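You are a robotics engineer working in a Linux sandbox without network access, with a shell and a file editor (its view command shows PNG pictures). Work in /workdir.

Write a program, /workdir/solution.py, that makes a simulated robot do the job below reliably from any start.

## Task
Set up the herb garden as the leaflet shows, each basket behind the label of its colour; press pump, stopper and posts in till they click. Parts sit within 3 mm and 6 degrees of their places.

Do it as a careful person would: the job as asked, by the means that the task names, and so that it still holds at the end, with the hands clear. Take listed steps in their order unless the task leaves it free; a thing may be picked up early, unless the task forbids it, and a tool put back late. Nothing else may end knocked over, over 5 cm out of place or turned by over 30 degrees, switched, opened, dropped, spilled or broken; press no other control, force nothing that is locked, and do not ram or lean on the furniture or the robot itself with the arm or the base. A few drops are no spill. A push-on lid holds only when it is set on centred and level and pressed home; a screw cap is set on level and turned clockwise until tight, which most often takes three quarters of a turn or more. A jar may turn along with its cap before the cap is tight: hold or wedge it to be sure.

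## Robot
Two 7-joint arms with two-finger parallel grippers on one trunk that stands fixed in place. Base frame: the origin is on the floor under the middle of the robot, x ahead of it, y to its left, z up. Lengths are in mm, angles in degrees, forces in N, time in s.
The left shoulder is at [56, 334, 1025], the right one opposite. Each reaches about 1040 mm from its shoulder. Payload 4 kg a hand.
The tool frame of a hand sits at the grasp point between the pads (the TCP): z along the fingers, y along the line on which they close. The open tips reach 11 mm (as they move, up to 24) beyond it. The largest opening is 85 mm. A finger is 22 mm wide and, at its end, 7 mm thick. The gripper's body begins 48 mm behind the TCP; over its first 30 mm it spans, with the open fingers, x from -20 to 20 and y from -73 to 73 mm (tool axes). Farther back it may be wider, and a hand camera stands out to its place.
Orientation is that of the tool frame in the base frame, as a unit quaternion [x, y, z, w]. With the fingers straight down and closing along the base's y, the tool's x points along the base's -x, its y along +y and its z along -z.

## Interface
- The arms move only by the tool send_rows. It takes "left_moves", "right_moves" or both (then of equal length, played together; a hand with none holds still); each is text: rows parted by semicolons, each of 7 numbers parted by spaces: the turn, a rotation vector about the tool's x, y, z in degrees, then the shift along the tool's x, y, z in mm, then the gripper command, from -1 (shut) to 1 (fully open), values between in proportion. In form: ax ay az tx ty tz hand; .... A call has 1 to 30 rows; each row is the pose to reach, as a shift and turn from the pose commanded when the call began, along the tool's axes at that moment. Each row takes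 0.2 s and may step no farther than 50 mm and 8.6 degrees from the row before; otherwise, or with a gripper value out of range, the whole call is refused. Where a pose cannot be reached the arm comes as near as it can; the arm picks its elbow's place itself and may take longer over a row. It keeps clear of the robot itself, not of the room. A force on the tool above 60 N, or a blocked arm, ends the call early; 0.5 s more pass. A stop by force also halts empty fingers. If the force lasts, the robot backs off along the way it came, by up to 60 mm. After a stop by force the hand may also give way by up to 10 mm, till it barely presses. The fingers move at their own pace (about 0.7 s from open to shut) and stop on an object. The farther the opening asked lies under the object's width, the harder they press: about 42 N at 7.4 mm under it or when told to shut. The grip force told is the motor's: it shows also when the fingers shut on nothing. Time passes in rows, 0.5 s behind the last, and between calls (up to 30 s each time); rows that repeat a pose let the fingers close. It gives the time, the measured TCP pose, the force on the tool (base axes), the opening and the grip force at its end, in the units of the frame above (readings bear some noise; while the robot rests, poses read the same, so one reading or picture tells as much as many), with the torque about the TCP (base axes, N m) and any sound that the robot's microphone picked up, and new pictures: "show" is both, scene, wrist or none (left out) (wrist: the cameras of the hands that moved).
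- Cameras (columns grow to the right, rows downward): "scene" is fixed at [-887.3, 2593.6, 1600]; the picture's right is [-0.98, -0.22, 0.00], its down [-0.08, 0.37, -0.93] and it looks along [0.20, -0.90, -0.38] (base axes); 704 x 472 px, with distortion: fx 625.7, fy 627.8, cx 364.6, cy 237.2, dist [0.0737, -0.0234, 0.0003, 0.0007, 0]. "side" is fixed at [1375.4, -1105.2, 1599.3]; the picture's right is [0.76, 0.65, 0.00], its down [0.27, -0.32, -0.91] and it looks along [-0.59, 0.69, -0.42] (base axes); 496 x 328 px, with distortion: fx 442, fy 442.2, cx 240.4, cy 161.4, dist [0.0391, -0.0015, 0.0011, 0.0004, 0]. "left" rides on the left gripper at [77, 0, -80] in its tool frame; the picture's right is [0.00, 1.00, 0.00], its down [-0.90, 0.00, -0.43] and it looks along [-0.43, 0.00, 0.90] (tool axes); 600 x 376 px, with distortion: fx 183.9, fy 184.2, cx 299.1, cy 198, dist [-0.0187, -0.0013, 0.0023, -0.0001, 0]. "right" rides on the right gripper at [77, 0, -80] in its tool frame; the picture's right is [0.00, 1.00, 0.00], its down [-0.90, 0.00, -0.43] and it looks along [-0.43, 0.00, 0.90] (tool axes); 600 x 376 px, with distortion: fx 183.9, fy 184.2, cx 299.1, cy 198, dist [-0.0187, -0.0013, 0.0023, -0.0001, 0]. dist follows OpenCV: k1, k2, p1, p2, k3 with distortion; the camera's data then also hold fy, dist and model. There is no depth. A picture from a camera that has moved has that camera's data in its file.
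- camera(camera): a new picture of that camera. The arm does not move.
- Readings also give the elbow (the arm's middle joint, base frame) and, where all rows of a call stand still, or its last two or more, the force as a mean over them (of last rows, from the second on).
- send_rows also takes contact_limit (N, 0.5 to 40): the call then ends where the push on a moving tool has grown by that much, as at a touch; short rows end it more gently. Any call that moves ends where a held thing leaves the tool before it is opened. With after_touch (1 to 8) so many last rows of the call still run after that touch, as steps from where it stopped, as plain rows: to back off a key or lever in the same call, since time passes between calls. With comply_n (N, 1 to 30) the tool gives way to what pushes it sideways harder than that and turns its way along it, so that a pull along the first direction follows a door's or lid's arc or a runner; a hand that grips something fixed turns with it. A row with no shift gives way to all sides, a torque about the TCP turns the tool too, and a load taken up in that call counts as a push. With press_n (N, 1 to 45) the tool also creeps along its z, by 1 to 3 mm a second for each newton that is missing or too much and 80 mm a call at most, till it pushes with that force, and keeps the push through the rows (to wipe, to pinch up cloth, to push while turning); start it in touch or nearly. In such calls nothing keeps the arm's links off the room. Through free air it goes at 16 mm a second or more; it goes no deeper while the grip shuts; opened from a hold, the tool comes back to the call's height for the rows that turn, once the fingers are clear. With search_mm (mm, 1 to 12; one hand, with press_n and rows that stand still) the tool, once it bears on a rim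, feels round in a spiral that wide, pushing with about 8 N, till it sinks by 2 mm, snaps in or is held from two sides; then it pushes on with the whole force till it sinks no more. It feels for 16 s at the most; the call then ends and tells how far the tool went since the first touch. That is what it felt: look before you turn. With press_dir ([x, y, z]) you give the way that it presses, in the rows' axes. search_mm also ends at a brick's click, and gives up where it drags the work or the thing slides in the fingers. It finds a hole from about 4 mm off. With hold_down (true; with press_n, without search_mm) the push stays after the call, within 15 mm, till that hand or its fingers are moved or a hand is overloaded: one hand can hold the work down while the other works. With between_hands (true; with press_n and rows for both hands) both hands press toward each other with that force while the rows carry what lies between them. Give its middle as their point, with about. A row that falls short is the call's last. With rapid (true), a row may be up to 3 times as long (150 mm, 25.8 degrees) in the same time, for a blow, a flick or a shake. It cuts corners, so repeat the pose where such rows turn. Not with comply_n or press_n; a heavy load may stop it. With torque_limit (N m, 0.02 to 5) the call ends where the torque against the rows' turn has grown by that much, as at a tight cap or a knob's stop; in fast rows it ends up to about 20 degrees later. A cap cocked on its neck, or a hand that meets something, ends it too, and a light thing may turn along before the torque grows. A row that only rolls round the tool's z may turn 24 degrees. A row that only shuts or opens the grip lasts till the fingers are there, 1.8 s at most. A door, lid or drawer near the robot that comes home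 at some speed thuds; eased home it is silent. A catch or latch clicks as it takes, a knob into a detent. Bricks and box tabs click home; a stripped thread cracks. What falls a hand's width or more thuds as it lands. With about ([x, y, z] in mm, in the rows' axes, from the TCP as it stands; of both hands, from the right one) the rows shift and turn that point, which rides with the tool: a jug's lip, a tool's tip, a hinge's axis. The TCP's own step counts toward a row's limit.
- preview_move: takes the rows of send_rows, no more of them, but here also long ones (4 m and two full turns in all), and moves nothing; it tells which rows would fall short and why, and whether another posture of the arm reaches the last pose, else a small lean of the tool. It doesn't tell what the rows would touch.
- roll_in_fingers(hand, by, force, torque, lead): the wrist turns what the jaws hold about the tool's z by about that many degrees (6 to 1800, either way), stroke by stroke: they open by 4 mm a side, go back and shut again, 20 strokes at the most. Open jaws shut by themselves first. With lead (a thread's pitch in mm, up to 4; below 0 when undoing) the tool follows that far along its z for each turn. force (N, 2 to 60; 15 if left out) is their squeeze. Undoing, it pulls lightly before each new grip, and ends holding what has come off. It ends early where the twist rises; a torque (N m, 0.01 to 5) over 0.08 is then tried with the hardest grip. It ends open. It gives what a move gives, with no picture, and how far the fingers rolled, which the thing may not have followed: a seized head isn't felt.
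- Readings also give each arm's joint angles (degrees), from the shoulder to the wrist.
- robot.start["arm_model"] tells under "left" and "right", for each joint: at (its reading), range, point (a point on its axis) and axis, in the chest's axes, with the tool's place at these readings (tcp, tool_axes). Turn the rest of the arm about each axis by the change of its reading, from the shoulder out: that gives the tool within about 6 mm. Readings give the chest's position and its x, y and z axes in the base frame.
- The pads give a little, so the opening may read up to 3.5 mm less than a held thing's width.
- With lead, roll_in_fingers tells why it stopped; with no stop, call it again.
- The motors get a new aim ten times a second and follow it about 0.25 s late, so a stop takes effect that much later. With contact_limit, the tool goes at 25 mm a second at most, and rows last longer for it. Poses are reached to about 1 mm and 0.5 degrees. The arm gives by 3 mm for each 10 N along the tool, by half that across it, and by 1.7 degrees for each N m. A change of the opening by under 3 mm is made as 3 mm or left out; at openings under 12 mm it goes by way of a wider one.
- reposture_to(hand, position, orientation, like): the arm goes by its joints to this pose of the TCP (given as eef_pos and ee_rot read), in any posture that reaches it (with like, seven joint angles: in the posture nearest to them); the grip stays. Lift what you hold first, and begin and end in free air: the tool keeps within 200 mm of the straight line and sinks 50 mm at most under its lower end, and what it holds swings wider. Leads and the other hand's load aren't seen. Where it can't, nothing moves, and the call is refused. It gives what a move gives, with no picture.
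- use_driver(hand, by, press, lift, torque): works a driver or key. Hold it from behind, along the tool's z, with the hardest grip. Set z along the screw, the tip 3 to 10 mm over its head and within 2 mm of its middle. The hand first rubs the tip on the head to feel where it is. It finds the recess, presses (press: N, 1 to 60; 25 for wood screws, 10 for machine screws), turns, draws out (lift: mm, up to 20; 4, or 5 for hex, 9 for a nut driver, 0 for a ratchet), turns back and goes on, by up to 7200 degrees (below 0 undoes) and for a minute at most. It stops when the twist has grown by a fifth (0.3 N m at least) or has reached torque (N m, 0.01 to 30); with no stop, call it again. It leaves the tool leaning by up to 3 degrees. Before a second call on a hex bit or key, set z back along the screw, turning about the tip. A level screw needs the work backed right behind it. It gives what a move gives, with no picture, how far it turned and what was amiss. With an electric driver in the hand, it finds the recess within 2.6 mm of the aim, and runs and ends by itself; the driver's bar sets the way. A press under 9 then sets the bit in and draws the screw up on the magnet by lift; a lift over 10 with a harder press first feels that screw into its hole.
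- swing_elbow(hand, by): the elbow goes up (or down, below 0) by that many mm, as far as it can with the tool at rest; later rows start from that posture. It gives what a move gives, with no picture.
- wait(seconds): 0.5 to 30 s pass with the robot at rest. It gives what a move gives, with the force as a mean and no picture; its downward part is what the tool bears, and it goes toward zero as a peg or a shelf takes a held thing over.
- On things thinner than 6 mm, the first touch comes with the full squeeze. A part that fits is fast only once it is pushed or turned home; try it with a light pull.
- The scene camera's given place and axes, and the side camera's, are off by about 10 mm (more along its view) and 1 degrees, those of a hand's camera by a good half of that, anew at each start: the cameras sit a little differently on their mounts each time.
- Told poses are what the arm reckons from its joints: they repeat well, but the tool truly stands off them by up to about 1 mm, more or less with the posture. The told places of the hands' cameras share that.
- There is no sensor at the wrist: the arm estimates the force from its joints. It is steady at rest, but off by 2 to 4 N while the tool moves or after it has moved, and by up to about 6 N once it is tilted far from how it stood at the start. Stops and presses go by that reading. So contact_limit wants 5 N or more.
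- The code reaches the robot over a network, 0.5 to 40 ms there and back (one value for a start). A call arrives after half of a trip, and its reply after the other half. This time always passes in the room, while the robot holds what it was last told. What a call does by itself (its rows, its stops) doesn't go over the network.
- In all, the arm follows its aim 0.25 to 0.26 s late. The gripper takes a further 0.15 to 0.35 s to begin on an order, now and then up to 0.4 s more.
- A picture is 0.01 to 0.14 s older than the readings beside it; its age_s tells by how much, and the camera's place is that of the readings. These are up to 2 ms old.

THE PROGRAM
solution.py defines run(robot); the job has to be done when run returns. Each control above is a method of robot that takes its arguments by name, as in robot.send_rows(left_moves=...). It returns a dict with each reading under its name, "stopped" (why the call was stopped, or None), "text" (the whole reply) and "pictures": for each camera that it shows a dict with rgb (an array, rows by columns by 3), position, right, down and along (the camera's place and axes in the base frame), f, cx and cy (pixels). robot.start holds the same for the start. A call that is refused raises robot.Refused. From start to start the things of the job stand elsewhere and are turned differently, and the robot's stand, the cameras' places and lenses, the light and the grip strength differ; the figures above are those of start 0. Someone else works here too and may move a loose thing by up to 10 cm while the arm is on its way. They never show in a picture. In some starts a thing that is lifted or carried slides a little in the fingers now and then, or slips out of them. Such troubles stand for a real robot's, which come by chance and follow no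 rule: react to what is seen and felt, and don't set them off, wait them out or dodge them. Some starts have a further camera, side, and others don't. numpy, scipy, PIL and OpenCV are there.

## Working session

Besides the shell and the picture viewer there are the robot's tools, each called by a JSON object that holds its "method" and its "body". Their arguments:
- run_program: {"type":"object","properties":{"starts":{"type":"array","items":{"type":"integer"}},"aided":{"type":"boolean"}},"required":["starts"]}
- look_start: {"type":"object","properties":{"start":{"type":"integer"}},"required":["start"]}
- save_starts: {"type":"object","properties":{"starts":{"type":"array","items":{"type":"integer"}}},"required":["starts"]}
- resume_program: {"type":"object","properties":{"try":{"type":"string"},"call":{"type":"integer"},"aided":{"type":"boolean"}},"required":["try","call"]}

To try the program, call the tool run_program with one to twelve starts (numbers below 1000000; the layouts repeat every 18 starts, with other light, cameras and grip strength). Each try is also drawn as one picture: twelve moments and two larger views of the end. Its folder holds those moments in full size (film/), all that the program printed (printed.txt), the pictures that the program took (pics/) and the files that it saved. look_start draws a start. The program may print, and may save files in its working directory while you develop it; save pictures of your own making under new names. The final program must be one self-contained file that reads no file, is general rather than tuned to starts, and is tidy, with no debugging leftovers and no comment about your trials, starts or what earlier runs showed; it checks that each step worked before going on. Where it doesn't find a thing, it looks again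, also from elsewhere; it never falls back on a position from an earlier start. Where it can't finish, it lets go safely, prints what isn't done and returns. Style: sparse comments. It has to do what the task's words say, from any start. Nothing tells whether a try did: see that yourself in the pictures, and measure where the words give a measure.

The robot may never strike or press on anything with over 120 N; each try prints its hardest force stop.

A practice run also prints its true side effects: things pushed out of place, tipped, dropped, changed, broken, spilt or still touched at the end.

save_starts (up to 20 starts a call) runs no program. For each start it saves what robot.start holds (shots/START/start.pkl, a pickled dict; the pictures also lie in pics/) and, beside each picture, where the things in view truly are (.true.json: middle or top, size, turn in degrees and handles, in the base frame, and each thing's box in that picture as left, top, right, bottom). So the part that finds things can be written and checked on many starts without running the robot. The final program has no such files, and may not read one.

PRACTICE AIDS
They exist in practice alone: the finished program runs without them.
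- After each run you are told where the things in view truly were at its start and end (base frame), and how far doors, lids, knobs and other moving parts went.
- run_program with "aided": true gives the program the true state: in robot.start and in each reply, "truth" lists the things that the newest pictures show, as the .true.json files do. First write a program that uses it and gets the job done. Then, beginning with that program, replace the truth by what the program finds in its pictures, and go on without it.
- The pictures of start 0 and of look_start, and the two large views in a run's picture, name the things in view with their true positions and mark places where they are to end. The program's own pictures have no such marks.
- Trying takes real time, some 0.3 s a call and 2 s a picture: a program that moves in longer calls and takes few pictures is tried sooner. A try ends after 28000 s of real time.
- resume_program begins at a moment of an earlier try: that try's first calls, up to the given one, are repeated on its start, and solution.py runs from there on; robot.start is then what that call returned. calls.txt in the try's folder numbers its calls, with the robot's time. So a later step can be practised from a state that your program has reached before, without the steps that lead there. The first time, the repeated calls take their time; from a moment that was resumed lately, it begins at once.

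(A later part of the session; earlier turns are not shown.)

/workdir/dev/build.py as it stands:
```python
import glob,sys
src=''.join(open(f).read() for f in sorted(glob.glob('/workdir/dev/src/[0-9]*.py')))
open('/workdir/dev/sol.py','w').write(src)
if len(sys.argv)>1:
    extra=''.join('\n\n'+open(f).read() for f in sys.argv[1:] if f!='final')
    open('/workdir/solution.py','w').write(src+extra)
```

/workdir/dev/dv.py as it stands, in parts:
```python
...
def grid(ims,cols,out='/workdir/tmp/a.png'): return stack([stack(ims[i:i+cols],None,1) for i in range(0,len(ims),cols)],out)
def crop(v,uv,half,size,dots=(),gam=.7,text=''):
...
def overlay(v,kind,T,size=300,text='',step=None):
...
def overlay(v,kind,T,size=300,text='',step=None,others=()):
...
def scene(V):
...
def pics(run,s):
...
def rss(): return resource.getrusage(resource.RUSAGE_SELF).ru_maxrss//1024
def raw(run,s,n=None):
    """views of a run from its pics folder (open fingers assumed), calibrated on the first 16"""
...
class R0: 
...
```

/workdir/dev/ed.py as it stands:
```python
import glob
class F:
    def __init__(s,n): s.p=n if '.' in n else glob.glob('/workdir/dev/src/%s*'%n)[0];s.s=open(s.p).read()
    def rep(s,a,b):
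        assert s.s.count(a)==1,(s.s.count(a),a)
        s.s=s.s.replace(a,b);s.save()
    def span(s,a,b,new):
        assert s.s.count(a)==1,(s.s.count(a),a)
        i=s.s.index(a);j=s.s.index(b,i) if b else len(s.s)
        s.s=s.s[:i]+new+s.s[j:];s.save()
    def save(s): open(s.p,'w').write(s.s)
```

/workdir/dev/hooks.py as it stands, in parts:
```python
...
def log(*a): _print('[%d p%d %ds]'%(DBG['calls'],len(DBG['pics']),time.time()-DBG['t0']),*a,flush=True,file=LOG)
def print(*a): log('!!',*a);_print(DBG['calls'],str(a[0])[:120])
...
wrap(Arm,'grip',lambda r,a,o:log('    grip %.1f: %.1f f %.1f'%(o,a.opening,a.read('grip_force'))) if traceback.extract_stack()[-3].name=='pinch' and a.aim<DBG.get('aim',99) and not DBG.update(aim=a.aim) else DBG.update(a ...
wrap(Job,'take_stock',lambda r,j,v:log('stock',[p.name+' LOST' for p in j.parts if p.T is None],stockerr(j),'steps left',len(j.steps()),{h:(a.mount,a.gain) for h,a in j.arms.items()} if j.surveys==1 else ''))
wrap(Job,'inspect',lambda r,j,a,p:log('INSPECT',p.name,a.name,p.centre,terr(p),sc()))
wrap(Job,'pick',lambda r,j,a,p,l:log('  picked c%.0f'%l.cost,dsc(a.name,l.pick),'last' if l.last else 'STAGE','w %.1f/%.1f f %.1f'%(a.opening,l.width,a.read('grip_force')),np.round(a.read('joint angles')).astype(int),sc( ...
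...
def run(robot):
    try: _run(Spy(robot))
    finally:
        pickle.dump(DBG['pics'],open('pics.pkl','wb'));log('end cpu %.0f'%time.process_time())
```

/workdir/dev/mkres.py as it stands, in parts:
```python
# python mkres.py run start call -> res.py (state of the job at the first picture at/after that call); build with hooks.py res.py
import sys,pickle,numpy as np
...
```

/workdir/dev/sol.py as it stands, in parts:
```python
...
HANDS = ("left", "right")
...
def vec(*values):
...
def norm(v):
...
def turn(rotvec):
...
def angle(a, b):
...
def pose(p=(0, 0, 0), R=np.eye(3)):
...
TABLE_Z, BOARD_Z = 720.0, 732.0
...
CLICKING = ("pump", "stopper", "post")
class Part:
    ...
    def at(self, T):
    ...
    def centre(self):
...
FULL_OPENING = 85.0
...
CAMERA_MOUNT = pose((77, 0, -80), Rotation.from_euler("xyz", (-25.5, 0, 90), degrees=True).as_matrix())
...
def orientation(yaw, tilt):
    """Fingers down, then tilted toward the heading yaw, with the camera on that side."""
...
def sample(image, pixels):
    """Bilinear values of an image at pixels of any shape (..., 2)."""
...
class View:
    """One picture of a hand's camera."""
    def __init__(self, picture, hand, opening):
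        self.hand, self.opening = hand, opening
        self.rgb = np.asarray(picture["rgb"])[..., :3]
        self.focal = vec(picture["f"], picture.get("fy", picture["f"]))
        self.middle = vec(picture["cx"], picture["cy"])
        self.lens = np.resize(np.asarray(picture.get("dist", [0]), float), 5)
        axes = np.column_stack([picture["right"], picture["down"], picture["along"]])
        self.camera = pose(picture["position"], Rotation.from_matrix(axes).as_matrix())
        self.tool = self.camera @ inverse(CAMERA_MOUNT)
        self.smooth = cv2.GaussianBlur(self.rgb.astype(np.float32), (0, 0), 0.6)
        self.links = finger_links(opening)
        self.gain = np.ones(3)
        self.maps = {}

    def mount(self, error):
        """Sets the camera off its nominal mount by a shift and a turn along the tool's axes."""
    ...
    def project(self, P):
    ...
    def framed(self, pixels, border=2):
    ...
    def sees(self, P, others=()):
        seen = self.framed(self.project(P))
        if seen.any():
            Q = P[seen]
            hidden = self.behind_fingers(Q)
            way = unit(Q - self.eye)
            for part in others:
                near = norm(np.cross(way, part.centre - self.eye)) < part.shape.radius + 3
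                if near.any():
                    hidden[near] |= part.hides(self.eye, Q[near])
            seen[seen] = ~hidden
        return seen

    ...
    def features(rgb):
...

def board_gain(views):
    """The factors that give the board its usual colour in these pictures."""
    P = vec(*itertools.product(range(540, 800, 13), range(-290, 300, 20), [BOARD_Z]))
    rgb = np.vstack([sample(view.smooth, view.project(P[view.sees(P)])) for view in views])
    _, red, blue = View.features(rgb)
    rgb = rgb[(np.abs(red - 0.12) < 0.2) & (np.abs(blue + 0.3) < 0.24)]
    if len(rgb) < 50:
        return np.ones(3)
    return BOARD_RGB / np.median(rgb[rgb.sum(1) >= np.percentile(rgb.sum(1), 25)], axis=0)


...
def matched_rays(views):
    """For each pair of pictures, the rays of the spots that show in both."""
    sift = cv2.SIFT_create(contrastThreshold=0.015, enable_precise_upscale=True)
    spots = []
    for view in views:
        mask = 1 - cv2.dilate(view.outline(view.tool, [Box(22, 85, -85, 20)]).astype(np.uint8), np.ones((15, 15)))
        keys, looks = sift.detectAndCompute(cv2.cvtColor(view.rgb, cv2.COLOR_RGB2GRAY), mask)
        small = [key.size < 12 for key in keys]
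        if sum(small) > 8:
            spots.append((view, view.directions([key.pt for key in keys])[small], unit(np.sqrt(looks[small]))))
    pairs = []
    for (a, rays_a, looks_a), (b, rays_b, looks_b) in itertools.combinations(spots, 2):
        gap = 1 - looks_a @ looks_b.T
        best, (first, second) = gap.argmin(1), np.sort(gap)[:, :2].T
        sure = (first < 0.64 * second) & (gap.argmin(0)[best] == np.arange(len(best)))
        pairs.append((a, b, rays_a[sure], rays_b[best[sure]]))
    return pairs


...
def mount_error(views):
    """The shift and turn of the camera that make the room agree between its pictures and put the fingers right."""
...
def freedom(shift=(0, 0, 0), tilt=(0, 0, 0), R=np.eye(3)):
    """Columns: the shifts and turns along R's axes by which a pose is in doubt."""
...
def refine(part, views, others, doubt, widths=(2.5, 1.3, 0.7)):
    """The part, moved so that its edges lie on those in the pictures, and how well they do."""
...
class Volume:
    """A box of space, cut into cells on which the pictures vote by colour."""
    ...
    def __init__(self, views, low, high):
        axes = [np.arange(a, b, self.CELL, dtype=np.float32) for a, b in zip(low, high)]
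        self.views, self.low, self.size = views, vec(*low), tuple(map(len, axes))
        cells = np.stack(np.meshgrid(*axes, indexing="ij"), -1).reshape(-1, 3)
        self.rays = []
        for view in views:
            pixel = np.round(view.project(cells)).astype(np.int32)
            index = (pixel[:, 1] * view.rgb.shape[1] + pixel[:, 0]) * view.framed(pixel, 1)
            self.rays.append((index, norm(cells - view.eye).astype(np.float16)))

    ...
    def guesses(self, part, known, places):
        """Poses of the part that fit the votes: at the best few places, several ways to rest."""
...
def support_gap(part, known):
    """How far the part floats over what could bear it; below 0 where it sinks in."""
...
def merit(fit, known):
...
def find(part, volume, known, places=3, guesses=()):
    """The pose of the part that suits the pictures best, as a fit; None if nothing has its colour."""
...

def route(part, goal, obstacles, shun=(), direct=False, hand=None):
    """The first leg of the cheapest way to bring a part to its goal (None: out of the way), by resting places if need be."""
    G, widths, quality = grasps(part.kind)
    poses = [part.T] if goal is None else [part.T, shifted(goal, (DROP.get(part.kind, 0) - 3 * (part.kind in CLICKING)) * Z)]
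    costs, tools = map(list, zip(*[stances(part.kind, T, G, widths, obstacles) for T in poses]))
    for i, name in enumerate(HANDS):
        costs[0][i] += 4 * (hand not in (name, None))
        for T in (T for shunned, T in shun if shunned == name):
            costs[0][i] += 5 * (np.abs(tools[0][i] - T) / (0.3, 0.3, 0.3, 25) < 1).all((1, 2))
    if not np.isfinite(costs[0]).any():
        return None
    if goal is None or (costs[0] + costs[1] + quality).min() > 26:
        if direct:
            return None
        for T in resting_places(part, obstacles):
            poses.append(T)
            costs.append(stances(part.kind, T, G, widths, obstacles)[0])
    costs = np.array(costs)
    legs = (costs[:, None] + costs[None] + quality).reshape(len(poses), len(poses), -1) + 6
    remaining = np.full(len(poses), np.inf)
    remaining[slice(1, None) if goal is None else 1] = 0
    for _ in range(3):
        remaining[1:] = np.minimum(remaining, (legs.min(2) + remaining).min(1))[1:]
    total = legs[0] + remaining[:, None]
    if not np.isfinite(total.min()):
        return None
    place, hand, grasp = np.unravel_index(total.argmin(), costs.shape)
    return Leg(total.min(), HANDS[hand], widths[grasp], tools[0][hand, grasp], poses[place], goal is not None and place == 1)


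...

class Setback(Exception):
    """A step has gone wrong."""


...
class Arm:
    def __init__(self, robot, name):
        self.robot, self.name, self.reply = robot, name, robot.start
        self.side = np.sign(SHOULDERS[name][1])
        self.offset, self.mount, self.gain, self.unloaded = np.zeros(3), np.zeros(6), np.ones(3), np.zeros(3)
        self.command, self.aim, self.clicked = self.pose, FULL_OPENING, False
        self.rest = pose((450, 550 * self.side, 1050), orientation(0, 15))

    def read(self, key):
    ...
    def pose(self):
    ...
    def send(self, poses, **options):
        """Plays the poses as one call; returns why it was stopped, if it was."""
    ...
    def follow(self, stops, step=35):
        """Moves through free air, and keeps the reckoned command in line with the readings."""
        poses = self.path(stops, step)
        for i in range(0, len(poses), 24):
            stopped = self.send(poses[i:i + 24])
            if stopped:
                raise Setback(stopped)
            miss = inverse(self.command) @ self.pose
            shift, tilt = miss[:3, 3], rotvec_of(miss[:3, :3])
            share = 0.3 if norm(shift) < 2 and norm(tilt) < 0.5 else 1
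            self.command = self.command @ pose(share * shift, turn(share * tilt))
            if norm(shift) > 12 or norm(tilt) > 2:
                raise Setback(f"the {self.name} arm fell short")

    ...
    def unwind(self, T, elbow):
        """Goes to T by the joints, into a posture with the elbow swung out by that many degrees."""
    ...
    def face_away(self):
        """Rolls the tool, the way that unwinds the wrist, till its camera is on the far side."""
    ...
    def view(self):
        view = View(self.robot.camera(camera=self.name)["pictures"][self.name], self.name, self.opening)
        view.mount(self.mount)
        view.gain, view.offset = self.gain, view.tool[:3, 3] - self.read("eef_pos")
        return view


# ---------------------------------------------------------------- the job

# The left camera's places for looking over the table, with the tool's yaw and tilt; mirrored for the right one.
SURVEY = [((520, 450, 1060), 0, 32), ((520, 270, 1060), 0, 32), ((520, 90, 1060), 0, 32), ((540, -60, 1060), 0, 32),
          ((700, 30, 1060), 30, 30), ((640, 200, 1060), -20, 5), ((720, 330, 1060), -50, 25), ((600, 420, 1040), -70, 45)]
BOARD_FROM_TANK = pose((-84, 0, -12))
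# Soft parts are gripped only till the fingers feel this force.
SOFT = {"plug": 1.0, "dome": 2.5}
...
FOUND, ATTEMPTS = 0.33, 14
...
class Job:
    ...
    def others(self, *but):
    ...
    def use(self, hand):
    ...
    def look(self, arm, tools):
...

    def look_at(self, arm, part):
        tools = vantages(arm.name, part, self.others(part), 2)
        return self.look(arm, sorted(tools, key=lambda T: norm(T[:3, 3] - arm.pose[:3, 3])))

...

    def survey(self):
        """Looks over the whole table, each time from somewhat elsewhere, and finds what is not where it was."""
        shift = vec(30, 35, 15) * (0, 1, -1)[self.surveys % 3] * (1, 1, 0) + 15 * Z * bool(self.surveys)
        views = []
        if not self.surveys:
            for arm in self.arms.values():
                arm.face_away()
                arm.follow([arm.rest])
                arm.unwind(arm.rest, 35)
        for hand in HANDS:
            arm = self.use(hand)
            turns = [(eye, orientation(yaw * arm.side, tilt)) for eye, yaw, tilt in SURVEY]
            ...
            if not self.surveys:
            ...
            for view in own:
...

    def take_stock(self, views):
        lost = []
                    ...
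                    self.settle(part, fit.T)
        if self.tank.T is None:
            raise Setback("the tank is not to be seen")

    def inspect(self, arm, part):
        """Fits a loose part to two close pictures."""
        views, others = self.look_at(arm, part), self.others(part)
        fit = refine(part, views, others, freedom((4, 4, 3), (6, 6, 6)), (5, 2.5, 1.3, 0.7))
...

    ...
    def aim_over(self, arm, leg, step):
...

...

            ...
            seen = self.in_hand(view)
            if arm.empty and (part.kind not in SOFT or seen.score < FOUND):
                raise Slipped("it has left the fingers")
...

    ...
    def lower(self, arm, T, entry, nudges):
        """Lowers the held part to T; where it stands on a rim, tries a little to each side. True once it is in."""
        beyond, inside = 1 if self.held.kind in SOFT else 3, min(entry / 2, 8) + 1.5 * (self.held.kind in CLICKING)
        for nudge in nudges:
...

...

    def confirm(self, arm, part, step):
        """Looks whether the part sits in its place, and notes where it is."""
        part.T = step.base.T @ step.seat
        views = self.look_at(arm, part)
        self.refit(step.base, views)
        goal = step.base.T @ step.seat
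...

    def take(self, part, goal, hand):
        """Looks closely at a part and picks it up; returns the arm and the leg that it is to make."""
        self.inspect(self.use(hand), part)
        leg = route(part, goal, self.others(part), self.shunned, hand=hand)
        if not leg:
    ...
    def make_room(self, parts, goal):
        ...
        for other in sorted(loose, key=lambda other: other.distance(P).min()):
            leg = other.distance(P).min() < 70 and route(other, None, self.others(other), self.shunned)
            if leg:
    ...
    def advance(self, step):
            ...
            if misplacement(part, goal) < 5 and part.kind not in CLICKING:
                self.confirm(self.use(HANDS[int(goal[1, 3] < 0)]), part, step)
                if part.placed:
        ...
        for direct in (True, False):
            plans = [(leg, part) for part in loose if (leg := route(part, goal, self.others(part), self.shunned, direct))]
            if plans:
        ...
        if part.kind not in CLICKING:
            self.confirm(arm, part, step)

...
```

```bash
cd /workdir/dev; python - <<'E'
from ed import F
f=F('40')
f.rep("""        self.gain = np.ones(3)
        self.maps = {}""","""        self.gain, self.blind, self.maps = np.ones(3), False, {}""")
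f.rep("seen = self.framed(self.project(P))\n","seen = self.framed(self.project(P)) & (not self.blind)\n")
f.span('def board_gain(views):','    _, red, blue = View.features(rgb)','''def board_colours(views):
    P = vec(*itertools.product(range(540, 800, 13), range(-290, 300, 20), [BOARD_Z]))
    return np.vstack([sample(view.smooth, view.project(P[view.sees(P)])) for view in views])


def washed_out(views):
    return np.mean(board_colours(views).min(1) > 245) > 0.6


def board_gain(views):
    """The factors that give the board its usual colour in these pictures."""
    rgb = board_colours(views)
''')
f=F('55')
f.rep("pixel = np.round(view.project(cells)).astype(np.int32)","pixel = np.vstack([np.round(view.project(some)).astype(np.int32) for some in np.array_split(cells, 40)])")
f.rep("norm(cells - view.eye).astype(np.float16)","norm(cells - np.float32(view.eye)).astype(np.float16)")
f=F('60')
f.rep("def route(part, goal, obstacles, shun=(), direct=False, hand=None):","def route(part, goal, obstacles, shun=(), direct=False, handicaps=(0, 0)):")
f.rep("costs[0][i] += 4 * (hand not in (name, None))","costs[0][i] += handicaps[i]")
f=F('70')
f.rep("self.command, self.aim, self.clicked = self.pose, FULL_OPENING, False","self.command, self.aim, self.clicked, self.blind = self.pose, FULL_OPENING, False, False")
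f.rep("""        for i in range(0, len(poses), 24):
            stopped = self.send(poses[i:i + 24])
""","""        for i in range(0, len(poses), 24):
            some = poses[i:i + 24]
            stopped = self.send(some + some[-1:] * SETTLING_ROWS)
""")
f.rep('''class Setback(Exception):''','''SETTLING_ROWS = 3


class Setback(Exception):''')
f.rep("view.gain, view.offset = self.gain, view.tool","view.gain, view.blind, view.offset = self.gain, self.blind, view.tool")
f=F('80')
f.rep('''BOARD_FROM_TANK =''','''# Further places, on the other hand's side, for when that hand's camera is washed out.
FAR_SURVEY = [((560, -170, 1060), -45, 35), ((480, -290, 1060), -55, 45), ((640, -190, 1020), -45, 50)]
BOARD_FROM_TANK =''')
f.rep('''    def look_at(self, arm, part):
        tools =''','''    def seeing(self, hand):
        """That arm or, if its camera is of no use, the other."""
        return self.use(min(HANDS, key=lambda name: (self.arms[name].blind, name != hand)))

    def look_at(self, hand, part):
        arm = self.seeing(hand)
        tools =''')
f.span('''    def survey(self):''','''    def take_stock''','''    def sweep(self, arm, places):
        """Pictures from these places, which lie somewhat elsewhere each time."""
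        shift = vec(30, 35, 0) * (0, 1, -1)[self.surveys % 3] + 15 * Z * bool(self.surveys)
        turns = [(eye, orientation(yaw * arm.side, tilt)) for eye, yaw, tilt in places]
        return self.look(arm, [pose((eye + shift) * (1, arm.side, 1) - R @ CAMERA_MOUNT[:3, 3], R) for eye, R in turns])

    def survey(self):
        """Looks over the whole table and finds what is not where it was."""
        views = []
        if not self.surveys:
            for arm in self.arms.values():
                arm.face_away()
                arm.follow([arm.rest])
                arm.unwind(arm.rest, 35)
        for arm in self.arms.values():
            own = [] if arm.blind else self.sweep(self.use(arm.name), SURVEY)
            if own and not self.surveys:
                arm.calibrate(own)
            views += own * (not arm.blind)
        for arm in self.arms.values():
            if arm.blind:
                views += self.sweep(self.seeing(arm.name), FAR_SURVEY)
        self.surveys += 1
        self.take_stock(views)

''')
f.rep('''        if self.tank.T is None:
            raise Setback("the tank is not to be seen")''','''        for view in views:
            view.maps.clear()
        if self.tank.T is None:
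            raise Setback("the tank is not to be seen")''')
f.rep('''    def inspect(self, arm, part):''','''    def inspect(self, hand, part):''')
f.rep("views, others = self.look_at(arm, part), self.others(part)","views, others = self.look_at(hand, part), self.others(part)")
f.rep("if arm.empty and (part.kind not in SOFT or seen.score < FOUND):","if arm.empty and (part.kind not in SOFT or seen.score < FOUND and not arm.blind):")
f.rep("beyond, inside = 1 if self.held.kind in SOFT else 3, min(entry / 2, 8) + 1.5 * (self.held.kind in CLICKING)","beyond, inside = 1 if self.held.kind in SOFT else 3, min(0.6 * entry, 8)")
f.rep("def confirm(self, arm, part, step):","def confirm(self, hand, part, step):")
f.rep("views = self.look_at(arm, part)\n","views = self.look_at(hand, part)\n")
f.rep('''    def take(self, part, goal, hand):''','''    def plan(self, part, goal, direct=False, hand=None):
        handicaps = [8 * self.arms[name].blind + 4 * (hand not in (name, None)) for name in HANDS]
        return route(part, goal, self.others(part), self.shunned, direct, handicaps)

    def take(self, part, goal, hand):''')
f.rep("self.inspect(self.use(hand), part)","self.inspect(hand, part)")
f.rep("leg = route(part, goal, self.others(part), self.shunned, hand=hand)","leg = self.plan(part, goal, hand=hand)")
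f.rep("route(other, None, self.others(other), self.shunned)","self.plan(other, None)")
f.rep("self.confirm(self.use(HANDS[int(goal[1, 3] < 0)]), part, step)","self.confirm(HANDS[int(goal[1, 3] < 0)], part, step)")
f.rep("(leg := route(part, goal, self.others(part), self.shunned, direct))","(leg := self.plan(part, goal, direct))")
f.rep("            self.confirm(arm, part, step)","            self.confirm(arm.name, part, step)")
f=F('70')
f.rep('''        return view
''','''        return view

    def calibrate(self, views):
        """Learns from some first pictures how the camera sits and what colours it shows."""
        self.offset, self.blind = np.median([view.offset for view in views], axis=0), washed_out(views)
        self.mount, self.gain = mount_error(views), board_gain(views)
        for view in views:
            view.mount(self.mount)
            view.gain = self.gain
''')
f=F('hooks.py')
f.rep("log('INSPECT',p.name,a.name,","log('INSPECT',p.name,a,")
f.rep("'end cpu %.0f'%time.process_time()","'end cpu %.0f rss %d'%(time.process_time(),__import__('resource').getrusage(0).ru_maxrss//1024)")
f.rep("{h:(a.mount,a.gain) for","{h:(a.mount,a.gain,a.blind) for")
E
cat > t_31.py <<'E'
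from dv import *
V=raw(31,31);print(len(V),rss())
j=Job(R0);j.surveys=1
j.take_stock(V[:16]);print(rss(),[p.name for p in j.parts if p.T is None]);j.surveys=2;j.parts[-1].T=None;j.take_stock(V[16:32]);print(rss())
E
time python t_31.py; /usr/bin/time -f %MkB python t_plan.py 11 13 | tail -1; python - <<'E'
import sys;sys.argv=['x','11','13'];exec(open('t_plan.py').read());print(rss())
E
```

```text
32 264
597 []
613
499 [-20.0, -20.0, -20.0, -20.0, 27.0, 27.0] {'pump': 1292, 'deck': 298, 'stopper': 374, 'basket': 343, 'plug': 648, 'dome': 324, 'post': 451, 'bar': 749}
   pump  [25 l tilt-50 tw108 d450 > tilt40 tw37 d648 z875]
   deck  [10 l tilt40 tw12 d523 > tilt40 tw37 d658 z867]
   stopper  [12 r tilt19 tw-8 d516 > tilt20 tw0 d655 z868]
   basket  [12 r tilt19 tw0 d605 > tilt20 tw4 d661 z897]
   basket  [12 r tilt20 tw-28 d620 > tilt20 tw-7 d636 z897]
   basket  [12 r tilt10 tw-6 d667 > tilt10 tw-17 d674 z897]
   plug  [13 r tilt20 tw-5 d495 > tilt20 tw4 d662 z895]
   plug  [13 r tilt20 tw-3 d690 > tilt20 tw-7 d637 z903]
   plug  [13 r tilt10 tw-72 d637 > tilt10 tw-1 d660 z892]
   dome  [12 r tilt18 tw-32 d529 > tilt30 tw23 d617 z896]
   dome  [14 l tilt47 tw22 d485 > tilt30 tw0 d637 z874]
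   dome  [15 r tilt9 tw-80 d683 > tilt10 tw30 d677 z925]
   post  [8 r tilt29 tw-4 d489 > tilt30 tw1 d651 z967]
   post  [8 r tilt20 tw-5 d616 > tilt20 tw3 d623 z948]
   bar  [16 r tilt40 tw56 d612 > tilt40 tw84 d713 z977]
start 11 17 24s
   pump  [29 l tilt50 tw2 d334 > tilt-40 tw-158 d548 z875]
   deck  [9 l tilt20 tw-7 d613 > tilt20 tw17 d658 z868]
   stopper  [12 l tilt19 tw24 d436 > tilt20 tw5 d673 z869]
   basket  [12 l tilt30 tw3 d686 > tilt30 tw-4 d543 z897]
   basket  [13 r tilt29 tw-50 d611 > tilt30 tw-5 d674 z897]
   basket  [12 r tilt29 tw11 d606 > tilt30 tw0 d639 z898]
   plug  [13 l tilt19 tw4 d677 > tilt20 tw-4 d599 z895]
   plug  [15 r tilt30 tw-5 d693 > tilt30 tw-5 d674 z903]
   plug  [17 r tilt-4 tw-88 d614 > tilt80 tw-1 d490 z932]
   dome  [11 l tilt9 tw-8 d503 > tilt10 tw-36 d663 z879]
   dome  [12 l tilt9 tw-5 d682 > tilt10 tw-31 d672 z878]
   dome  [12 l tilt19 tw2 d664 > tilt20 tw-27 d643 z880]
   post  [9 l tilt39 tw-1 d661 > tilt40 tw9 d506 z966]
   post  [8 r tilt30 tw-7 d553 > tilt30 tw4 d633 z947]
   bar  [17 l tilt40 tw99 d529 > tilt40 tw-90 d711 z977]
start 13 17 24s
340
real	0m43.625s
user	0m43.841s
sys	0m0.850s
bash: /usr/bin/time: No such file or directory
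```

```bash
cd /workdir/dev && python build.py hooks.py && python -m pyflakes ../solution.py 2>&1 | head
```

```text
python3.13: No module named pyflakes
```

{"method": "run_program", "body": {"starts": [31,12,28,15], "aided": true}}

```text
start 31: the program ran to its end; ended at 755 s after 596 calls; force stops 0; side effects: none; picture: runs/032_start31/film.png
truly, at the start (base frame, mm): grow deck middle [740.0, 415.0, 746.0], turned -90.0 degrees; basil basket middle [765.0, -125.0, 756.0], turned -90.0 degrees; peat plug middle [859.0, -45.0, 743.0], turned 57.0 degrees; clear dome middle [567.0, 120.0, 747.0], turned -137.0 degrees; thyme basket middle [765.0, -197.0, 756.0], turned -90.0 degrees; peat plug middle [703.0, -105.0, 755.0], turned -66.0 degrees; clear dome middle [620.0, -142.0, 747.0], turned 148.0 degrees; dill basket middle [765.0, -53.0, 756.0], turned -90.0 degrees; peat plug middle [673.0, -319.0, 730.0], turned 1.0 degrees; clear dome middle [576.0, -236.0, 747.0], turned -34.0 degrees; light bar middle [566.0, 494.0, 740.0], turned 95.0 degrees; water pump middle [634.0, 368.0, 745.0], turned -85.0 degrees; filler stopper middle [590.0, 292.0, 743.0], turned -60.0 degrees; lamp post middle [760.0, -263.0, 801.0], turned -90.0 degrees; lamp post middle [685.0, -263.0, 801.0], turned -90.0 degrees; garden board middle [670.0, 135.0, 735.0], turned -90.0 degrees
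truly, at the end (base frame, mm): grow deck middle [755.0, 135.0, 804.0], turned -90.0 degrees; basil basket middle [742.0, 198.0, 789.0], turned -76.0 degrees; peat plug middle [741.0, 135.0, 792.0], turned 56.0 degrees; clear dome middle [743.0, 198.0, 819.0], turned -167.0 degrees; thyme basket middle [742.0, 134.0, 789.0], turned -30.0 degrees; peat plug middle [741.0, 199.0, 792.0], turned -51.0 degrees; clear dome middle [742.0, 134.0, 819.0], turned 148.0 degrees; dill basket middle [741.0, 71.0, 789.0], turned -90.0 degrees; peat plug middle [740.0, 71.0, 792.0], turned 151.0 degrees; clear dome middle [741.0, 71.0, 819.0], turned -34.0 degrees; light bar middle [753.0, 135.0, 908.0], turned -90.0 degrees; water pump middle [777.0, 135.0, 756.0], turned 90.0 degrees; filler stopper middle [784.0, 71.0, 807.0], turned -90.0 degrees; lamp post middle [754.0, 16.0, 848.0], turned -60.0 degrees; lamp post middle [754.0, 254.0, 848.0], turned -45.0 degrees
596 The herb garden is set up.

start 12: the program ran to its end; ended at 899 s after 739 calls; force stops 0; side effects: none; picture: runs/032_start12/film.png
truly, at the start (base frame, mm): grow deck middle [765.0, 284.0, 746.0], turned -117.0 degrees; basil basket middle [765.0, -325.0, 756.0], turned -90.0 degrees; peat plug middle [846.0, -218.0, 743.0], turned -127.0 degrees; clear dome middle [543.0, -423.0, 747.0], turned -83.0 degrees; thyme basket middle [765.0, -397.0, 756.0], turned -90.0 degrees; peat plug middle [660.0, -288.0, 755.0], turned 180.0 degrees; clear dome middle [581.0, -341.0, 747.0], turned 81.0 degrees; dill basket middle [765.0, -253.0, 756.0], turned -90.0 degrees; peat plug middle [699.0, -423.0, 755.0], turned -45.0 degrees; clear dome middle [695.0, -531.0, 735.0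], turned 2.0 degrees; light bar middle [539.0, 242.0, 740.0], turned 81.0 degrees; water pump middle [577.0, -108.0, 745.0], turned 15.0 degrees; filler stopper middle [639.0, 122.0, 743.0], turned 12.0 degrees; lamp post middle [760.0, -463.0, 801.0], turned -90.0 degrees; lamp post middle [685.0, -463.0, 801.0], turned -90.0 degrees; garden board middle [670.0, -65.0, 735.0], turned -90.0 degrees
truly, at the end (base frame, mm): grow deck middle [754.0, -64.0, 804.0], turned -90.0 degrees; basil basket middle [740.0, 0.0, 789.0], turned -60.0 degrees; peat plug middle [740.0, -127.0, 792.0], turned -113.0 degrees; clear dome middle [742.0, -64.0, 819.0], turned -23.0 degrees; thyme basket middle [741.0, -64.0, 789.0], turned -45.0 degrees; peat plug middle [739.0, -1.0, 792.0], turned -148.0 degrees; clear dome middle [740.0, 0.0, 819.0], turned 156.0 degrees; dill basket middle [740.0, -127.0, 789.0], turned -90.0 degrees; peat plug middle [741.0, -63.0, 792.0], turned 29.0 degrees; clear dome middle [739.0, -127.0, 819.0], turned 90.0 degrees; light bar middle [755.0, -64.0, 908.0], turned 90.0 degrees; water pump middle [777.0, -65.0, 756.0], turned 90.0 degrees; filler stopper middle [783.0, -128.0, 807.0], turned -18.0 degrees; lamp post middle [754.0, -184.0, 848.0], turned -61.0 degrees; lamp post middle [754.0, 54.0, 848.0], turned -46.0 degrees
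151 deck: it has left the fingers
638 bar: it has left the fingers
739 The herb garden is set up.

start 28: the program ran to its end; ended at 1213 s after 724 calls; force stops 0; side effects: none; picture: runs/032_start28/film.png
truly, at the start (base frame, mm): grow deck middle [740.0, 315.0, 746.0], turned -90.0 degrees; basil basket middle [765.0, -225.0, 756.0], turned -90.0 degrees; peat plug middle [822.0, -150.0, 743.0], turned 25.0 degrees; clear dome middle [581.0, 100.0, 747.0], turned -62.0 degrees; thyme basket middle [765.0, -297.0, 756.0], turned -90.0 degrees; peat plug middle [654.0, -195.0, 755.0], turned -177.0 degrees; clear dome middle [595.0, -245.0, 747.0], turned -90.0 degrees; dill basket middle [765.0, -153.0, 756.0], turned -90.0 degrees; peat plug middle [613.0, -413.0, 743.0], turned 168.0 degrees; clear dome middle [595.0, -325.0, 747.0], turned -90.0 degrees; light bar middle [570.0, 305.0, 740.0], turned -90.0 degrees; water pump middle [648.0, 324.0, 745.0], turned 175.0 degrees; filler stopper middle [654.0, 371.0, 743.0], turned -177.0 degrees; lamp post middle [760.0, -363.0, 801.0], turned -90.0 degrees; lamp post middle [685.0, -363.0, 801.0], turned -90.0 degrees
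truly, at the end (base frame, mm): grow deck middle [754.0, 35.0, 804.0], turned -90.0 degrees; basil basket middle [741.0, 99.0, 789.0], turned -76.0 degrees; peat plug middle [749.0, -21.0, 815.0], turned -1.0 degrees; clear dome middle [741.0, 99.0, 819.0], turned -61.0 degrees; thyme basket middle [740.0, 35.0, 789.0], turned -30.0 degrees; peat plug middle [740.0, 99.0, 792.0], turned -157.0 degrees; clear dome middle [740.0, 35.0, 819.0], turned -90.0 degrees; dill basket middle [746.0, -24.0, 814.0], turned -82.0 degrees; peat plug middle [741.0, 35.0, 792.0], turned -148.0 degrees; clear dome middle [766.0, -5.0, 828.0], turned -125.0 degrees; light bar middle [570.0, 305.0, 740.0], turned -90.0 degrees; water pump middle [777.0, 35.0, 756.0], turned 91.0 degrees; filler stopper middle [783.0, -29.0, 807.0], turned 168.0 degrees; lamp post middle [760.0, -363.0, 801.0], turned -90.0 degrees; lamp post middle [685.0, -363.0, 801.0], turned -90.0 degrees
466 dome: it has left the fingers
629 dome: the dome has gone
720 dome: the dome is not where it was
724 Not done: dome, post, post, bar

start 15: the program ran to its end; ended at 842 s after 672 calls; force stops 0; side effects: none; picture: runs/032_start15/film.png
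truly, at the start (base frame, mm): grow deck middle [742.0, 314.0, 746.0], turned -90.0 degrees; basil basket middle [765.0, -325.0, 756.0], turned -90.0 degrees; peat plug middle [646.0, -215.0, 755.0], turned -63.0 degrees; clear dome middle [575.0, 13.0, 747.0], turned 137.0 degrees; thyme basket middle [765.0, -397.0, 756.0], turned -90.0 degrees; peat plug middle [706.0, -283.0, 755.0], turned 63.0 degrees; clear dome middle [577.0, -459.0, 747.0], turned 158.0 degrees; dill basket middle [765.0, -253.0, 756.0], turned -90.0 degrees; peat plug middle [703.0, -428.0, 755.0], turned 66.0 degrees; clear dome middle [759.0, -518.0, 741.0], turned -37.0 degrees; light bar middle [570.0, 205.0, 740.0], turned -90.0 degrees; water pump middle [581.0, -73.0, 745.0], turned 130.0 degrees; filler stopper middle [640.0, 110.0, 743.0], turned 14.0 degrees; lamp post middle [760.0, -463.0, 801.0], turned -90.0 degrees; lamp post middle [685.0, -463.0, 801.0], turned -90.0 degrees; garden board middle [670.0, -65.0, 735.0], turned -90.0 degrees
truly, at the end (base frame, mm): grow deck middle [755.0, -65.0, 804.0], turned -90.0 degrees; basil basket middle [742.0, -1.0, 789.0], turned -60.0 degrees; peat plug middle [741.0, -1.0, 792.0], turned -51.0 degrees; clear dome middle [742.0, -1.0, 819.0], turned 137.0 degrees; thyme basket middle [741.0, -64.0, 789.0], turned -48.0 degrees; peat plug middle [741.0, -64.0, 792.0], turned 80.0 degrees; clear dome middle [742.0, -64.0, 819.0], turned -113.0 degrees; dill basket middle [740.0, -129.0, 789.0], turned -90.0 degrees; peat plug middle [741.0, -130.0, 792.0], turned 156.0 degrees; clear dome middle [741.0, -129.0, 819.0], turned 65.0 degrees; light bar middle [755.0, -65.0, 908.0], turned -90.0 degrees; water pump middle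 [777.0, -65.0, 756.0], turned 90.0 degrees; filler stopper middle [783.0, -129.0, 807.0], turned -1.0 degrees; lamp post middle [754.0, -184.0, 848.0], turned -60.0 degrees; lamp post middle [754.0, 54.0, 848.0], turned -45.0 degrees
445 dome: it has left the fingers
672 The herb garden is set up.
```

```bash
cd /workdir/runs; grep -v -E " bear|grip " 032_start28/log.txt | sed -n '1,400p' | awk -F'[][ ]' '$2>380' | cut -c1-210
```

```text
[382 p84 797s]   picked c12 tilt9 tw-6 d519 last w 44.6/44.6 f 3.0 [ 31  48  13  93 -21  31  24] dome 0.48/156 TRUE[ 1.  -0.7 -0.2] tilt 0/0
[385 p85 805s]   inhand [-0.1 -0.  -0.2] [ 0. -0.  0.] dome 0.47/195 TRUE[ 1.5 -0.9  0.3] tilt 0/0
[385 p85 805s]   over tilt10 tw-11 d677 [ 23  59  16  46 -18  67  20] tank 0.81/77 deck 0.64/240 basket 0.69/48 err[-0.7 -0.2  0.7] tilt 0/0
[387 p85 810s]    down left 0.7 xy [0.4 0. ] load [ 1.2 -0.5  2.2] w 44.9 
[396 p87 821s]   CONFIRM dome True [ 0.5 -0.   0.5] mis 0.7 dome 0.85/200 err[-0.6 -0.3  0.6] tilt 1/0
[402 p89 831s] INSPECT dome left [ 594.  -245.4  746. ] err[-1.  -0.4 -1. ] tilt 0/0 dome 0.38/192
[407 p90 840s]    down left 0.0 xy [ 0.2 -0.1] load [ 0.1 -0.2  1.1] w 65.3 
[426 p91 879s]   picked c13 tilt20 tw2 d679 last w 43.6/44.6 f 3.1 [ 53  68  16  48 -19  46   7] dome 0.57/120 TRUE[ 1.1 -0.6 -0.5] tilt 0/0
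[429 p92 887s]   inhand [-0.4 -0.  -0.5] [0.  0.1 0. ] dome 0.60/214 TRUE[ 1.3 -1.1 -0.9] tilt 0/0
[429 p92 887s]   over tilt19 tw-24 d651 [ 24  55   9  56 -21  52  36] tank 0.84/58 deck 0.68/225 basket 0.42/19 err[-0.5  0.5  0.4] tilt 0/0
[431 p92 891s]    down left 0.0 xy [-0.5 -0. ] load [1.5 0.2 0.9] w 43.9 
[440 p94 902s]   CONFIRM dome True [-0.1  0.1  0.4] mis 0.5 dome 0.80/198 err[-0.3  0.4  0.2] tilt 1/0
[448 p96 913s] INSPECT dome right [ 595.1 -323.   746.3] err[ 0.1  2.  -0.7] tilt 0/0 dome 0.50/186
[453 p97 921s]    down left -1.1 xy [-0.5  0.2] load [-1.5 -0.7  0.9] w 65.3 
[464 p98 945s]   picked c12 tilt19 tw-21 d434 last w 43.6/44.6 f 6.4 [  8  43   5 110  21   8 -41] dome 0.74/108 TRUE[ 0.5  1.8 -0.4] tilt 0/0
[466 p98 953s]    stop stopped in row 15 (right hand): the held thing left the tool; the commanded pose is now the measured one heard None
[466 p98 953s] !! dome: it has left the fingers
[521 p114 1015s] stock [] [] steps left 4 
[527 p116 1080s] INSPECT dome right [641.9 -90.4 747.4] err[-0.1  1.6  0.4] tilt 180/180 dome 0.57/230
[532 p117 1143s]    down left 0.3 xy [-0.3 -0.2] load [ 0.   0.4 -1. ] w 64.7 
[541 p117 1163s]    stop stopped in row 1 (right hand): the held thing left the tool; the commanded pose is now the measured one heard None
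[543 p118 1165s]   picked c40 tilt20 tw-8 d525 STAGE w 43.9/44.6 f 3.6 [ 29  50   8  92 -10  20   0] dome 0.74/104 TRUE[-0.1  1.5  0.3] tilt 180/180
[546 p119 1170s]   inhand [-0. -0.  0.] [0.1 0.1 0. ] dome 0.74/149 TRUE[-1.4  1.4 -0.3] tilt 180/180
[546 p119 1170s]   over tilt19 tw24 d657 [18 55 -4 54 -6 52 27]
[548 p119 1175s]    down left 0.5 xy [-0.1 -0.5] load [-1.1 -1.6  1.7] w 44.6 
[559 p121 1252s] INSPECT dome left [739.6 -30.2 831.4] err[-0.4 -0.2  0.4] tilt 180/180 dome 0.60/231
[565 p122 1323s]    down left 0.1 xy [-0.2 -0.1] load [ 0.7 -0.7  0.5] w 65.3 
[580 p123 1363s]   picked c30 tilt-80 tw-98 d674 STAGE w 43.9/44.6 f 3.2 [64 84 36 50 53 61 58] dome 0.35/111 TRUE[ 1.1  0.2 -0.6] tilt 180/180
[584 p124 1382s]   inhand [ 0. -0. -0.] [-0. -0.  0.] dome 0.24/149 TRUE[ 0.7 -1.2 -0.6] tilt 30/30
[584 p124 1382s]   over tilt70 tw21 d448 [ 88  83  57 110  -8 -48 -62]
[586 p124 1387s]    down left -0.4 xy [-0.4 -0.1] load [-0.1  0.4 -1.4] w 43.9 
[597 p126 1407s] INSPECT dome right [ 569.1 -130.3  753. ] err[0.1 4.7 6. ] tilt 165/0 dome 0.40/187
[602 p127 1469s]    down left 0.1 xy [0.2 0.2] load [-0.4 -1.2 -0.4] w 64.7 
[607 p127 1484s]    stop stopped in row 1 (right hand): the held thing left the tool; the commanded pose is now the measured one heard None
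[609 p128 1487s]   picked c40 tilt13 tw39 d481 STAGE w 44.6/44.6 f 3.2 [ 26  44   5 101  -4  22  44] dome 0.32/101 TRUE[-4.2  0.4  5.7] tilt 0/165
[612 p129 1494s]   inhand [-0.4 -0.4 -0.3] [-0.1 -0.  -0. ] dome 0.28/149 TRUE[-3.4  1.4  5. ] tilt 15/180
[612 p129 1494s]   over tilt19 tw24 d658 [ 21  55   3  54 -13  54  31]
[614 p129 1498s]    down left -0.5 xy [-0.1 -0.1] load [1.1 0.3 0.3] w 44.6 
[625 p131 1571s] INSPECT dome left [738.9 -28.6 829.9] err[-1.1  0.4 10.9] tilt 180/0 dome 0.51/235
[629 p132 1634s] !! dome: the dome has gone
[645 p135 1655s]    preview left hand would fall short: row 5 (row 5: joint 7 at its end (1 is at the shoulder); short by 30.0 mm and 0.0 degrees; another posture of the arm reaches the last pose)
[647 p135 1665s]    reposture left [ 14.  30. -35.  90.  35.  55. -47.] -> [  0.  12. -36.  98.  33.  49. -50.] 
[688 p148 1722s] stock [] ['OFF dome [739.2 -27.2 829.2] 10'] steps left 4 
[694 p150 1791s] INSPECT dome right [739.  -25.2 816.9] err[-1.   3.8 -2.1] tilt 162/0 dome 0.56/150
[699 p151 1855s]    down left -0.6 xy [-0.2  0.2] load [-1.1 -3.3 -0.9] w 65.3 
[702 p152 1864s]   picked c44 tilt38 tw47 d589 STAGE w 45.2/44.6 f 5.4 [  2  56 -22  75 -20  25  68] dome 0.55/124 TRUE[ 0.1  1.4 -2.5] tilt 0/161
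[705 p153 1876s]   inhand [-0.1 -0.2 -0.1] [-0.  -0.3 -0. ] dome 0.46/150 TRUE[-0.5  1.6 -2. ] tilt 19/180
[705 p153 1876s]   over tilt20 tw24 d655 [ 21  55   2  54 -13  53  31]
[709 p153 1907s]    down left -0.7 xy [-0.4  0.2] load [ 0.1  1.1 -1.2] w 44.9 
[720 p155 1987s] !! dome: the dome is not where it was
[724 p155 1993s] !! Not done: dome, post, post, bar
[724 p155 1993s] end cpu 479 rss 641
```

View /workdir/runs/032_start28/film.png

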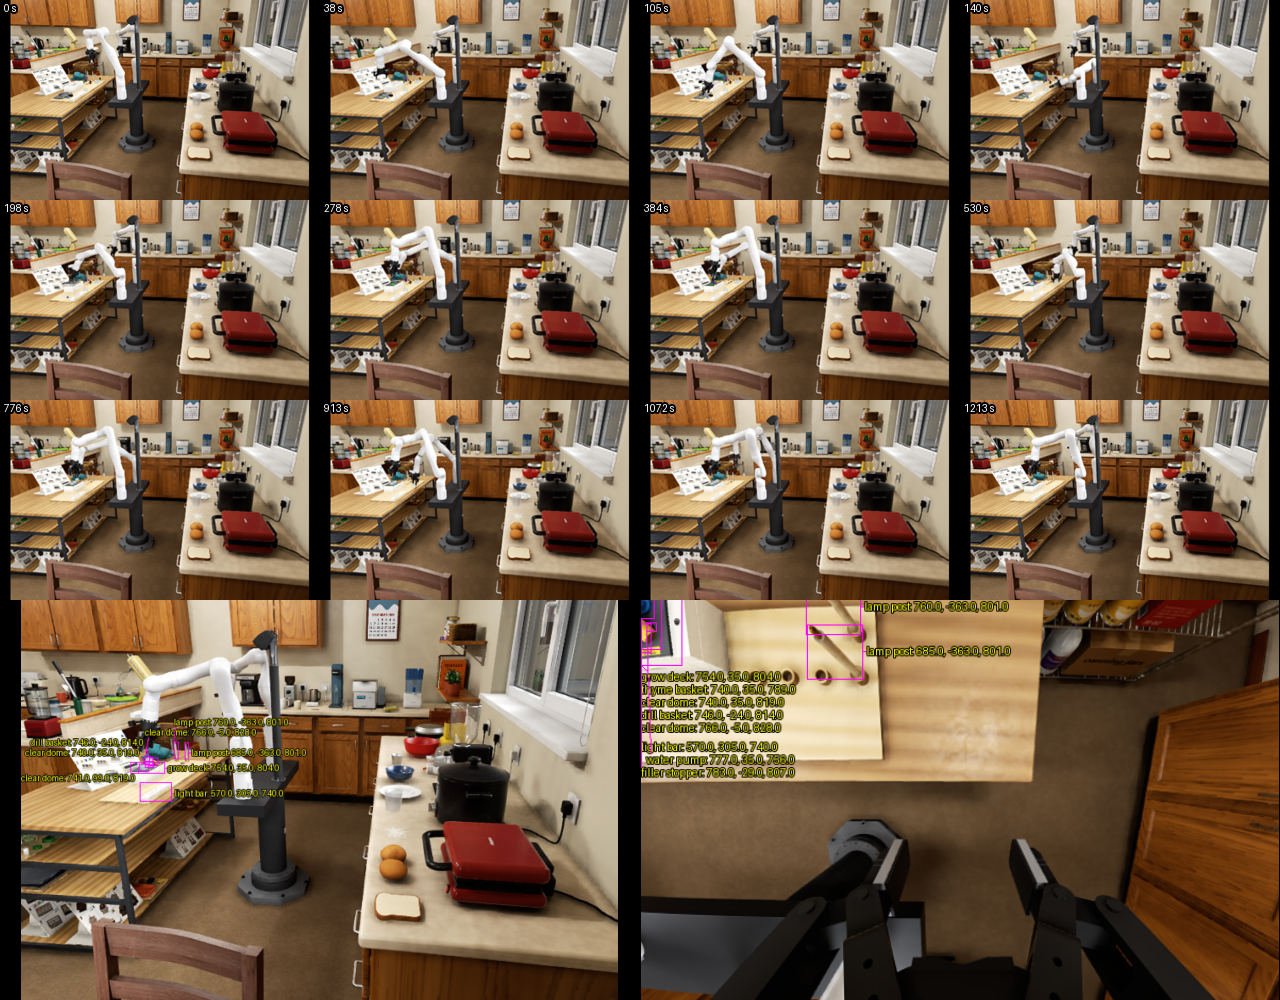

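```bash
cd /workdir/dev; cat > t_28.py <<'E'
from dv import *
V=pics(32,28);ims=[]
for i,ref in ((124,0),(129,0),(148,0),(114,180)):
    views=V[i:i+2];S=scene(views);known=views[0].parts
    d=min([p for p in known if p.kind=='dome'],key=lambda p:norm(views[0].project(p.centre)-(300,150))+1000*(p.centre[1]>0));oth=[p for p in known if p is not d]
    t=min([p for p in S if p.kind=='dome'],key=lambda p:norm(p.centre-d.centre))
    if ref: t.T=pose(t.truth['centre']+15*Z,turn(180*X))
    fit=refine(d,views,oth,freedom((4,4,3),(6,6,6)),(5,2.5,1.3,.7))
    vol=Volume(views,fit.centre-50,fit.centre+50);print(i,'prior',d.centre,angle(d.T[:3,2],Z),'true',t.centre,t.truth['tilt'])
    for T in [t.T,fit.T,*vol.guesses(d,oth,1)]:
        r=refine(d.at(T),views,oth,freedom((6,6,6),(10,10,10)),(4,2.5,1.5));f=refine(r,views,oth,freedom((6,6,6),(10,10,10)))
        print('  ',d.at(T).centre-t.centre,'%3.0f'%angle(T[:3,2],Z),'-> rough %.1f'%merit(r,oth),f.centre-t.centre,'%3.0f'%angle(f.T[:3,2],Z),'%.2f/%d gap %.1f merit %.1f'%(f.score,f.count,support_gap(f,oth),merit(f,oth)))
    b=find(d,vol,oth,1,[fit.T]);f=refine(t,views,oth,freedom((2,2,2),(1,1,1)))
    for v in views: ims+=[crop(v,v.project(t.centre),38,250,gam=1.5),overlay(v,'dome',f.T,250),overlay(v,'dome',b.T,250)]
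grid(ims,6)
E
python t_28.py
```

```text
124 prior [ 580.22 -143.94  755.88] 30.0282853904376 true [ 569. -135.  747.] 0
   [0. 0. 0.]   0 -> rough 0.5 [ 0.06  2.45 -1.4 ]   4 0.51/167 gap -4.2 merit 1.3
   [ 0.32  1.57 -0.83]  25 -> rough -1.6 [ 0.26  1.86 -1.42]   9 0.49/190 gap -5.9 merit -1.6
   [2.32 3.57 8.02]  25 -> rough -2.4 [ 0.03  2.53 -0.76]   9 0.50/202 gap -5.3 merit -0.4
   [-1.68  3.57  8.02]  25 -> rough -2.8 [ 0.4   2.68 -0.31]   8 0.52/202 gap -4.4 merit 1.3
   [-1.68 -0.43  8.02]  25 -> rough -1.9 [ 0.18  1.86 -1.28]   9 0.50/198 gap -5.9 merit -1.4
   [-1.68  3.57  0.  ]   0 -> rough 0.4 [ 0.02  2.46 -1.5 ]   5 0.51/167 gap -4.5 merit 0.9
   [2.32 3.57 0.  ] 180 -> rough 1.3 [0.05 5.81 4.61] 165 0.37/195 gap 1.1 merit 2.4
   [2.32 7.57 7.3 ]  90 -> rough -4.4 [ 1.41  4.79 -3.67]  79 0.31/197 gap -5.4 merit -3.4
   [-1.68 -0.43  7.3 ]  90 -> rough -5.0 [-0.67  0.5  -3.67] 113 0.33/174 gap -6.0 merit -3.8
   [ 2.32 -0.43  7.3 ]  90 -> rough -3.7 [ 2.04  0.05 -4.89]  97 0.32/154 gap -5.1 merit -2.5
   [-1.68  3.57  7.3 ]  90 -> rough -4.8 [-3.41  3.86 -3.36]  73 0.34/169 gap -5.9 merit -3.5
129 prior [740.34 -28.83 829.94] 179.65021175677626 true [740. -29. 819.] 0
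   [0. 0. 0.]   0 -> rough 7.8 [-0.98  0.28  0.84]   3 0.77/183 gap -0.7 merit 7.7
   [-1.14  0.43 11.08] 179 -> rough 2.0 [-2.61 -2.06  6.91] 168 0.31/173 gap -5.9 merit -3.9
148 prior [739.23 -27.16 829.2 ] 180.0 true [740. -29. 819.] 0
   [0. 0. 0.]   0 -> rough 8.7 [-0.89  2.37  0.4 ]   1 0.86/183 gap -0.8 merit 8.9
   [-3.67  3.32  7.85] 167 -> rough -2.9 [-1.35  3.79 -1.38] 162 0.53/140 gap -7.2 merit -2.9
   [-21.67  49.32  49.85]  90 -> rough -27.7 [-18.43  47.75  52.17]  86 0.14/257 gap 46.3 merit -29.0
   [-21.67  49.32  49.85]  90 -> rough -27.1 [-25.85  53.44  53.52]  83 0.15/201 gap 46.9 merit -25.9
   [-21.67  49.32  45.85]  25 -> rough -29.4 [-21.76  52.43  52.27]  31 0.14/277 gap 45.1 merit -29.4
   [-21.67  49.32  49.85]  90 -> rough -26.9 [-18.3   53.07  50.9 ]  68 0.22/245 gap 41.9 merit -24.4
   [-21.67  41.32  49.85] 180 -> rough -29.0 [-21.7   49.71  48.57] 166 0.14/238 gap 48.6 merit -29.4
   [-17.67  49.32  53.85]  25 -> rough -30.9 [-16.04  47.86  58.1 ]  30 0.24/254 gap 51.4 merit -30.5
114 prior [642.1  -90.4  749.72] 180.0 true [642. -92. 747.] 180
   [0. 0. 0.] 180 -> rough 4.3 [0.04 1.62 0.35] 178 0.55/205 gap -1.2 merit 5.0
   [0.04 1.6  0.36] 178 -> rough 4.3 [0.07 1.59 0.34] 178 0.54/205 gap -1.2 merit 4.9
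   [-1.96  3.6   8.02]  25 -> rough 2.1 [-0.18  1.61  8.46]   2 0.46/231 gap 6.5 merit 1.4
   [-1.96  3.6   8.02]  25 -> rough 1.7 [-0.19  1.61  8.52]   2 0.46/233 gap 6.5 merit 1.6
   [-1.96  3.6   0.  ] 180 -> rough 4.3 [0.11 1.58 0.31] 178 0.54/204 gap -1.3 merit 4.9
   [-1.96  3.6   0.  ]   0 -> rough 1.7 [-0.21  1.55  8.53]   3 0.45/237 gap 6.2 merit 1.5
   [ 2.04 -0.4   8.02]  25 -> rough 2.0 [-0.28  1.66  8.81]   6 0.44/237 gap 5.4 merit 1.9
   [-1.96 -4.4   7.3 ]  90 -> rough -3.8 [-0.04 -2.15  2.83]  91 0.28/182 gap -5.8 merit -4.2
   [-5.96  3.6   7.3 ]  90 -> rough -3.0 [-3.74  2.57  5.  ]  83 0.27/213 gap -5.1 merit -3.4
   [2.04 7.6  7.3 ]  90 -> rough -5.6 [2.63 3.18 0.84]  85 0.27/198 gap -5.8 merit -4.7
   [ 2.04 -0.4   7.3 ]  90 -> rough -2.1 [2.45 2.02 6.  ]  82 0.27/184 gap -4.4 merit -2.1
```

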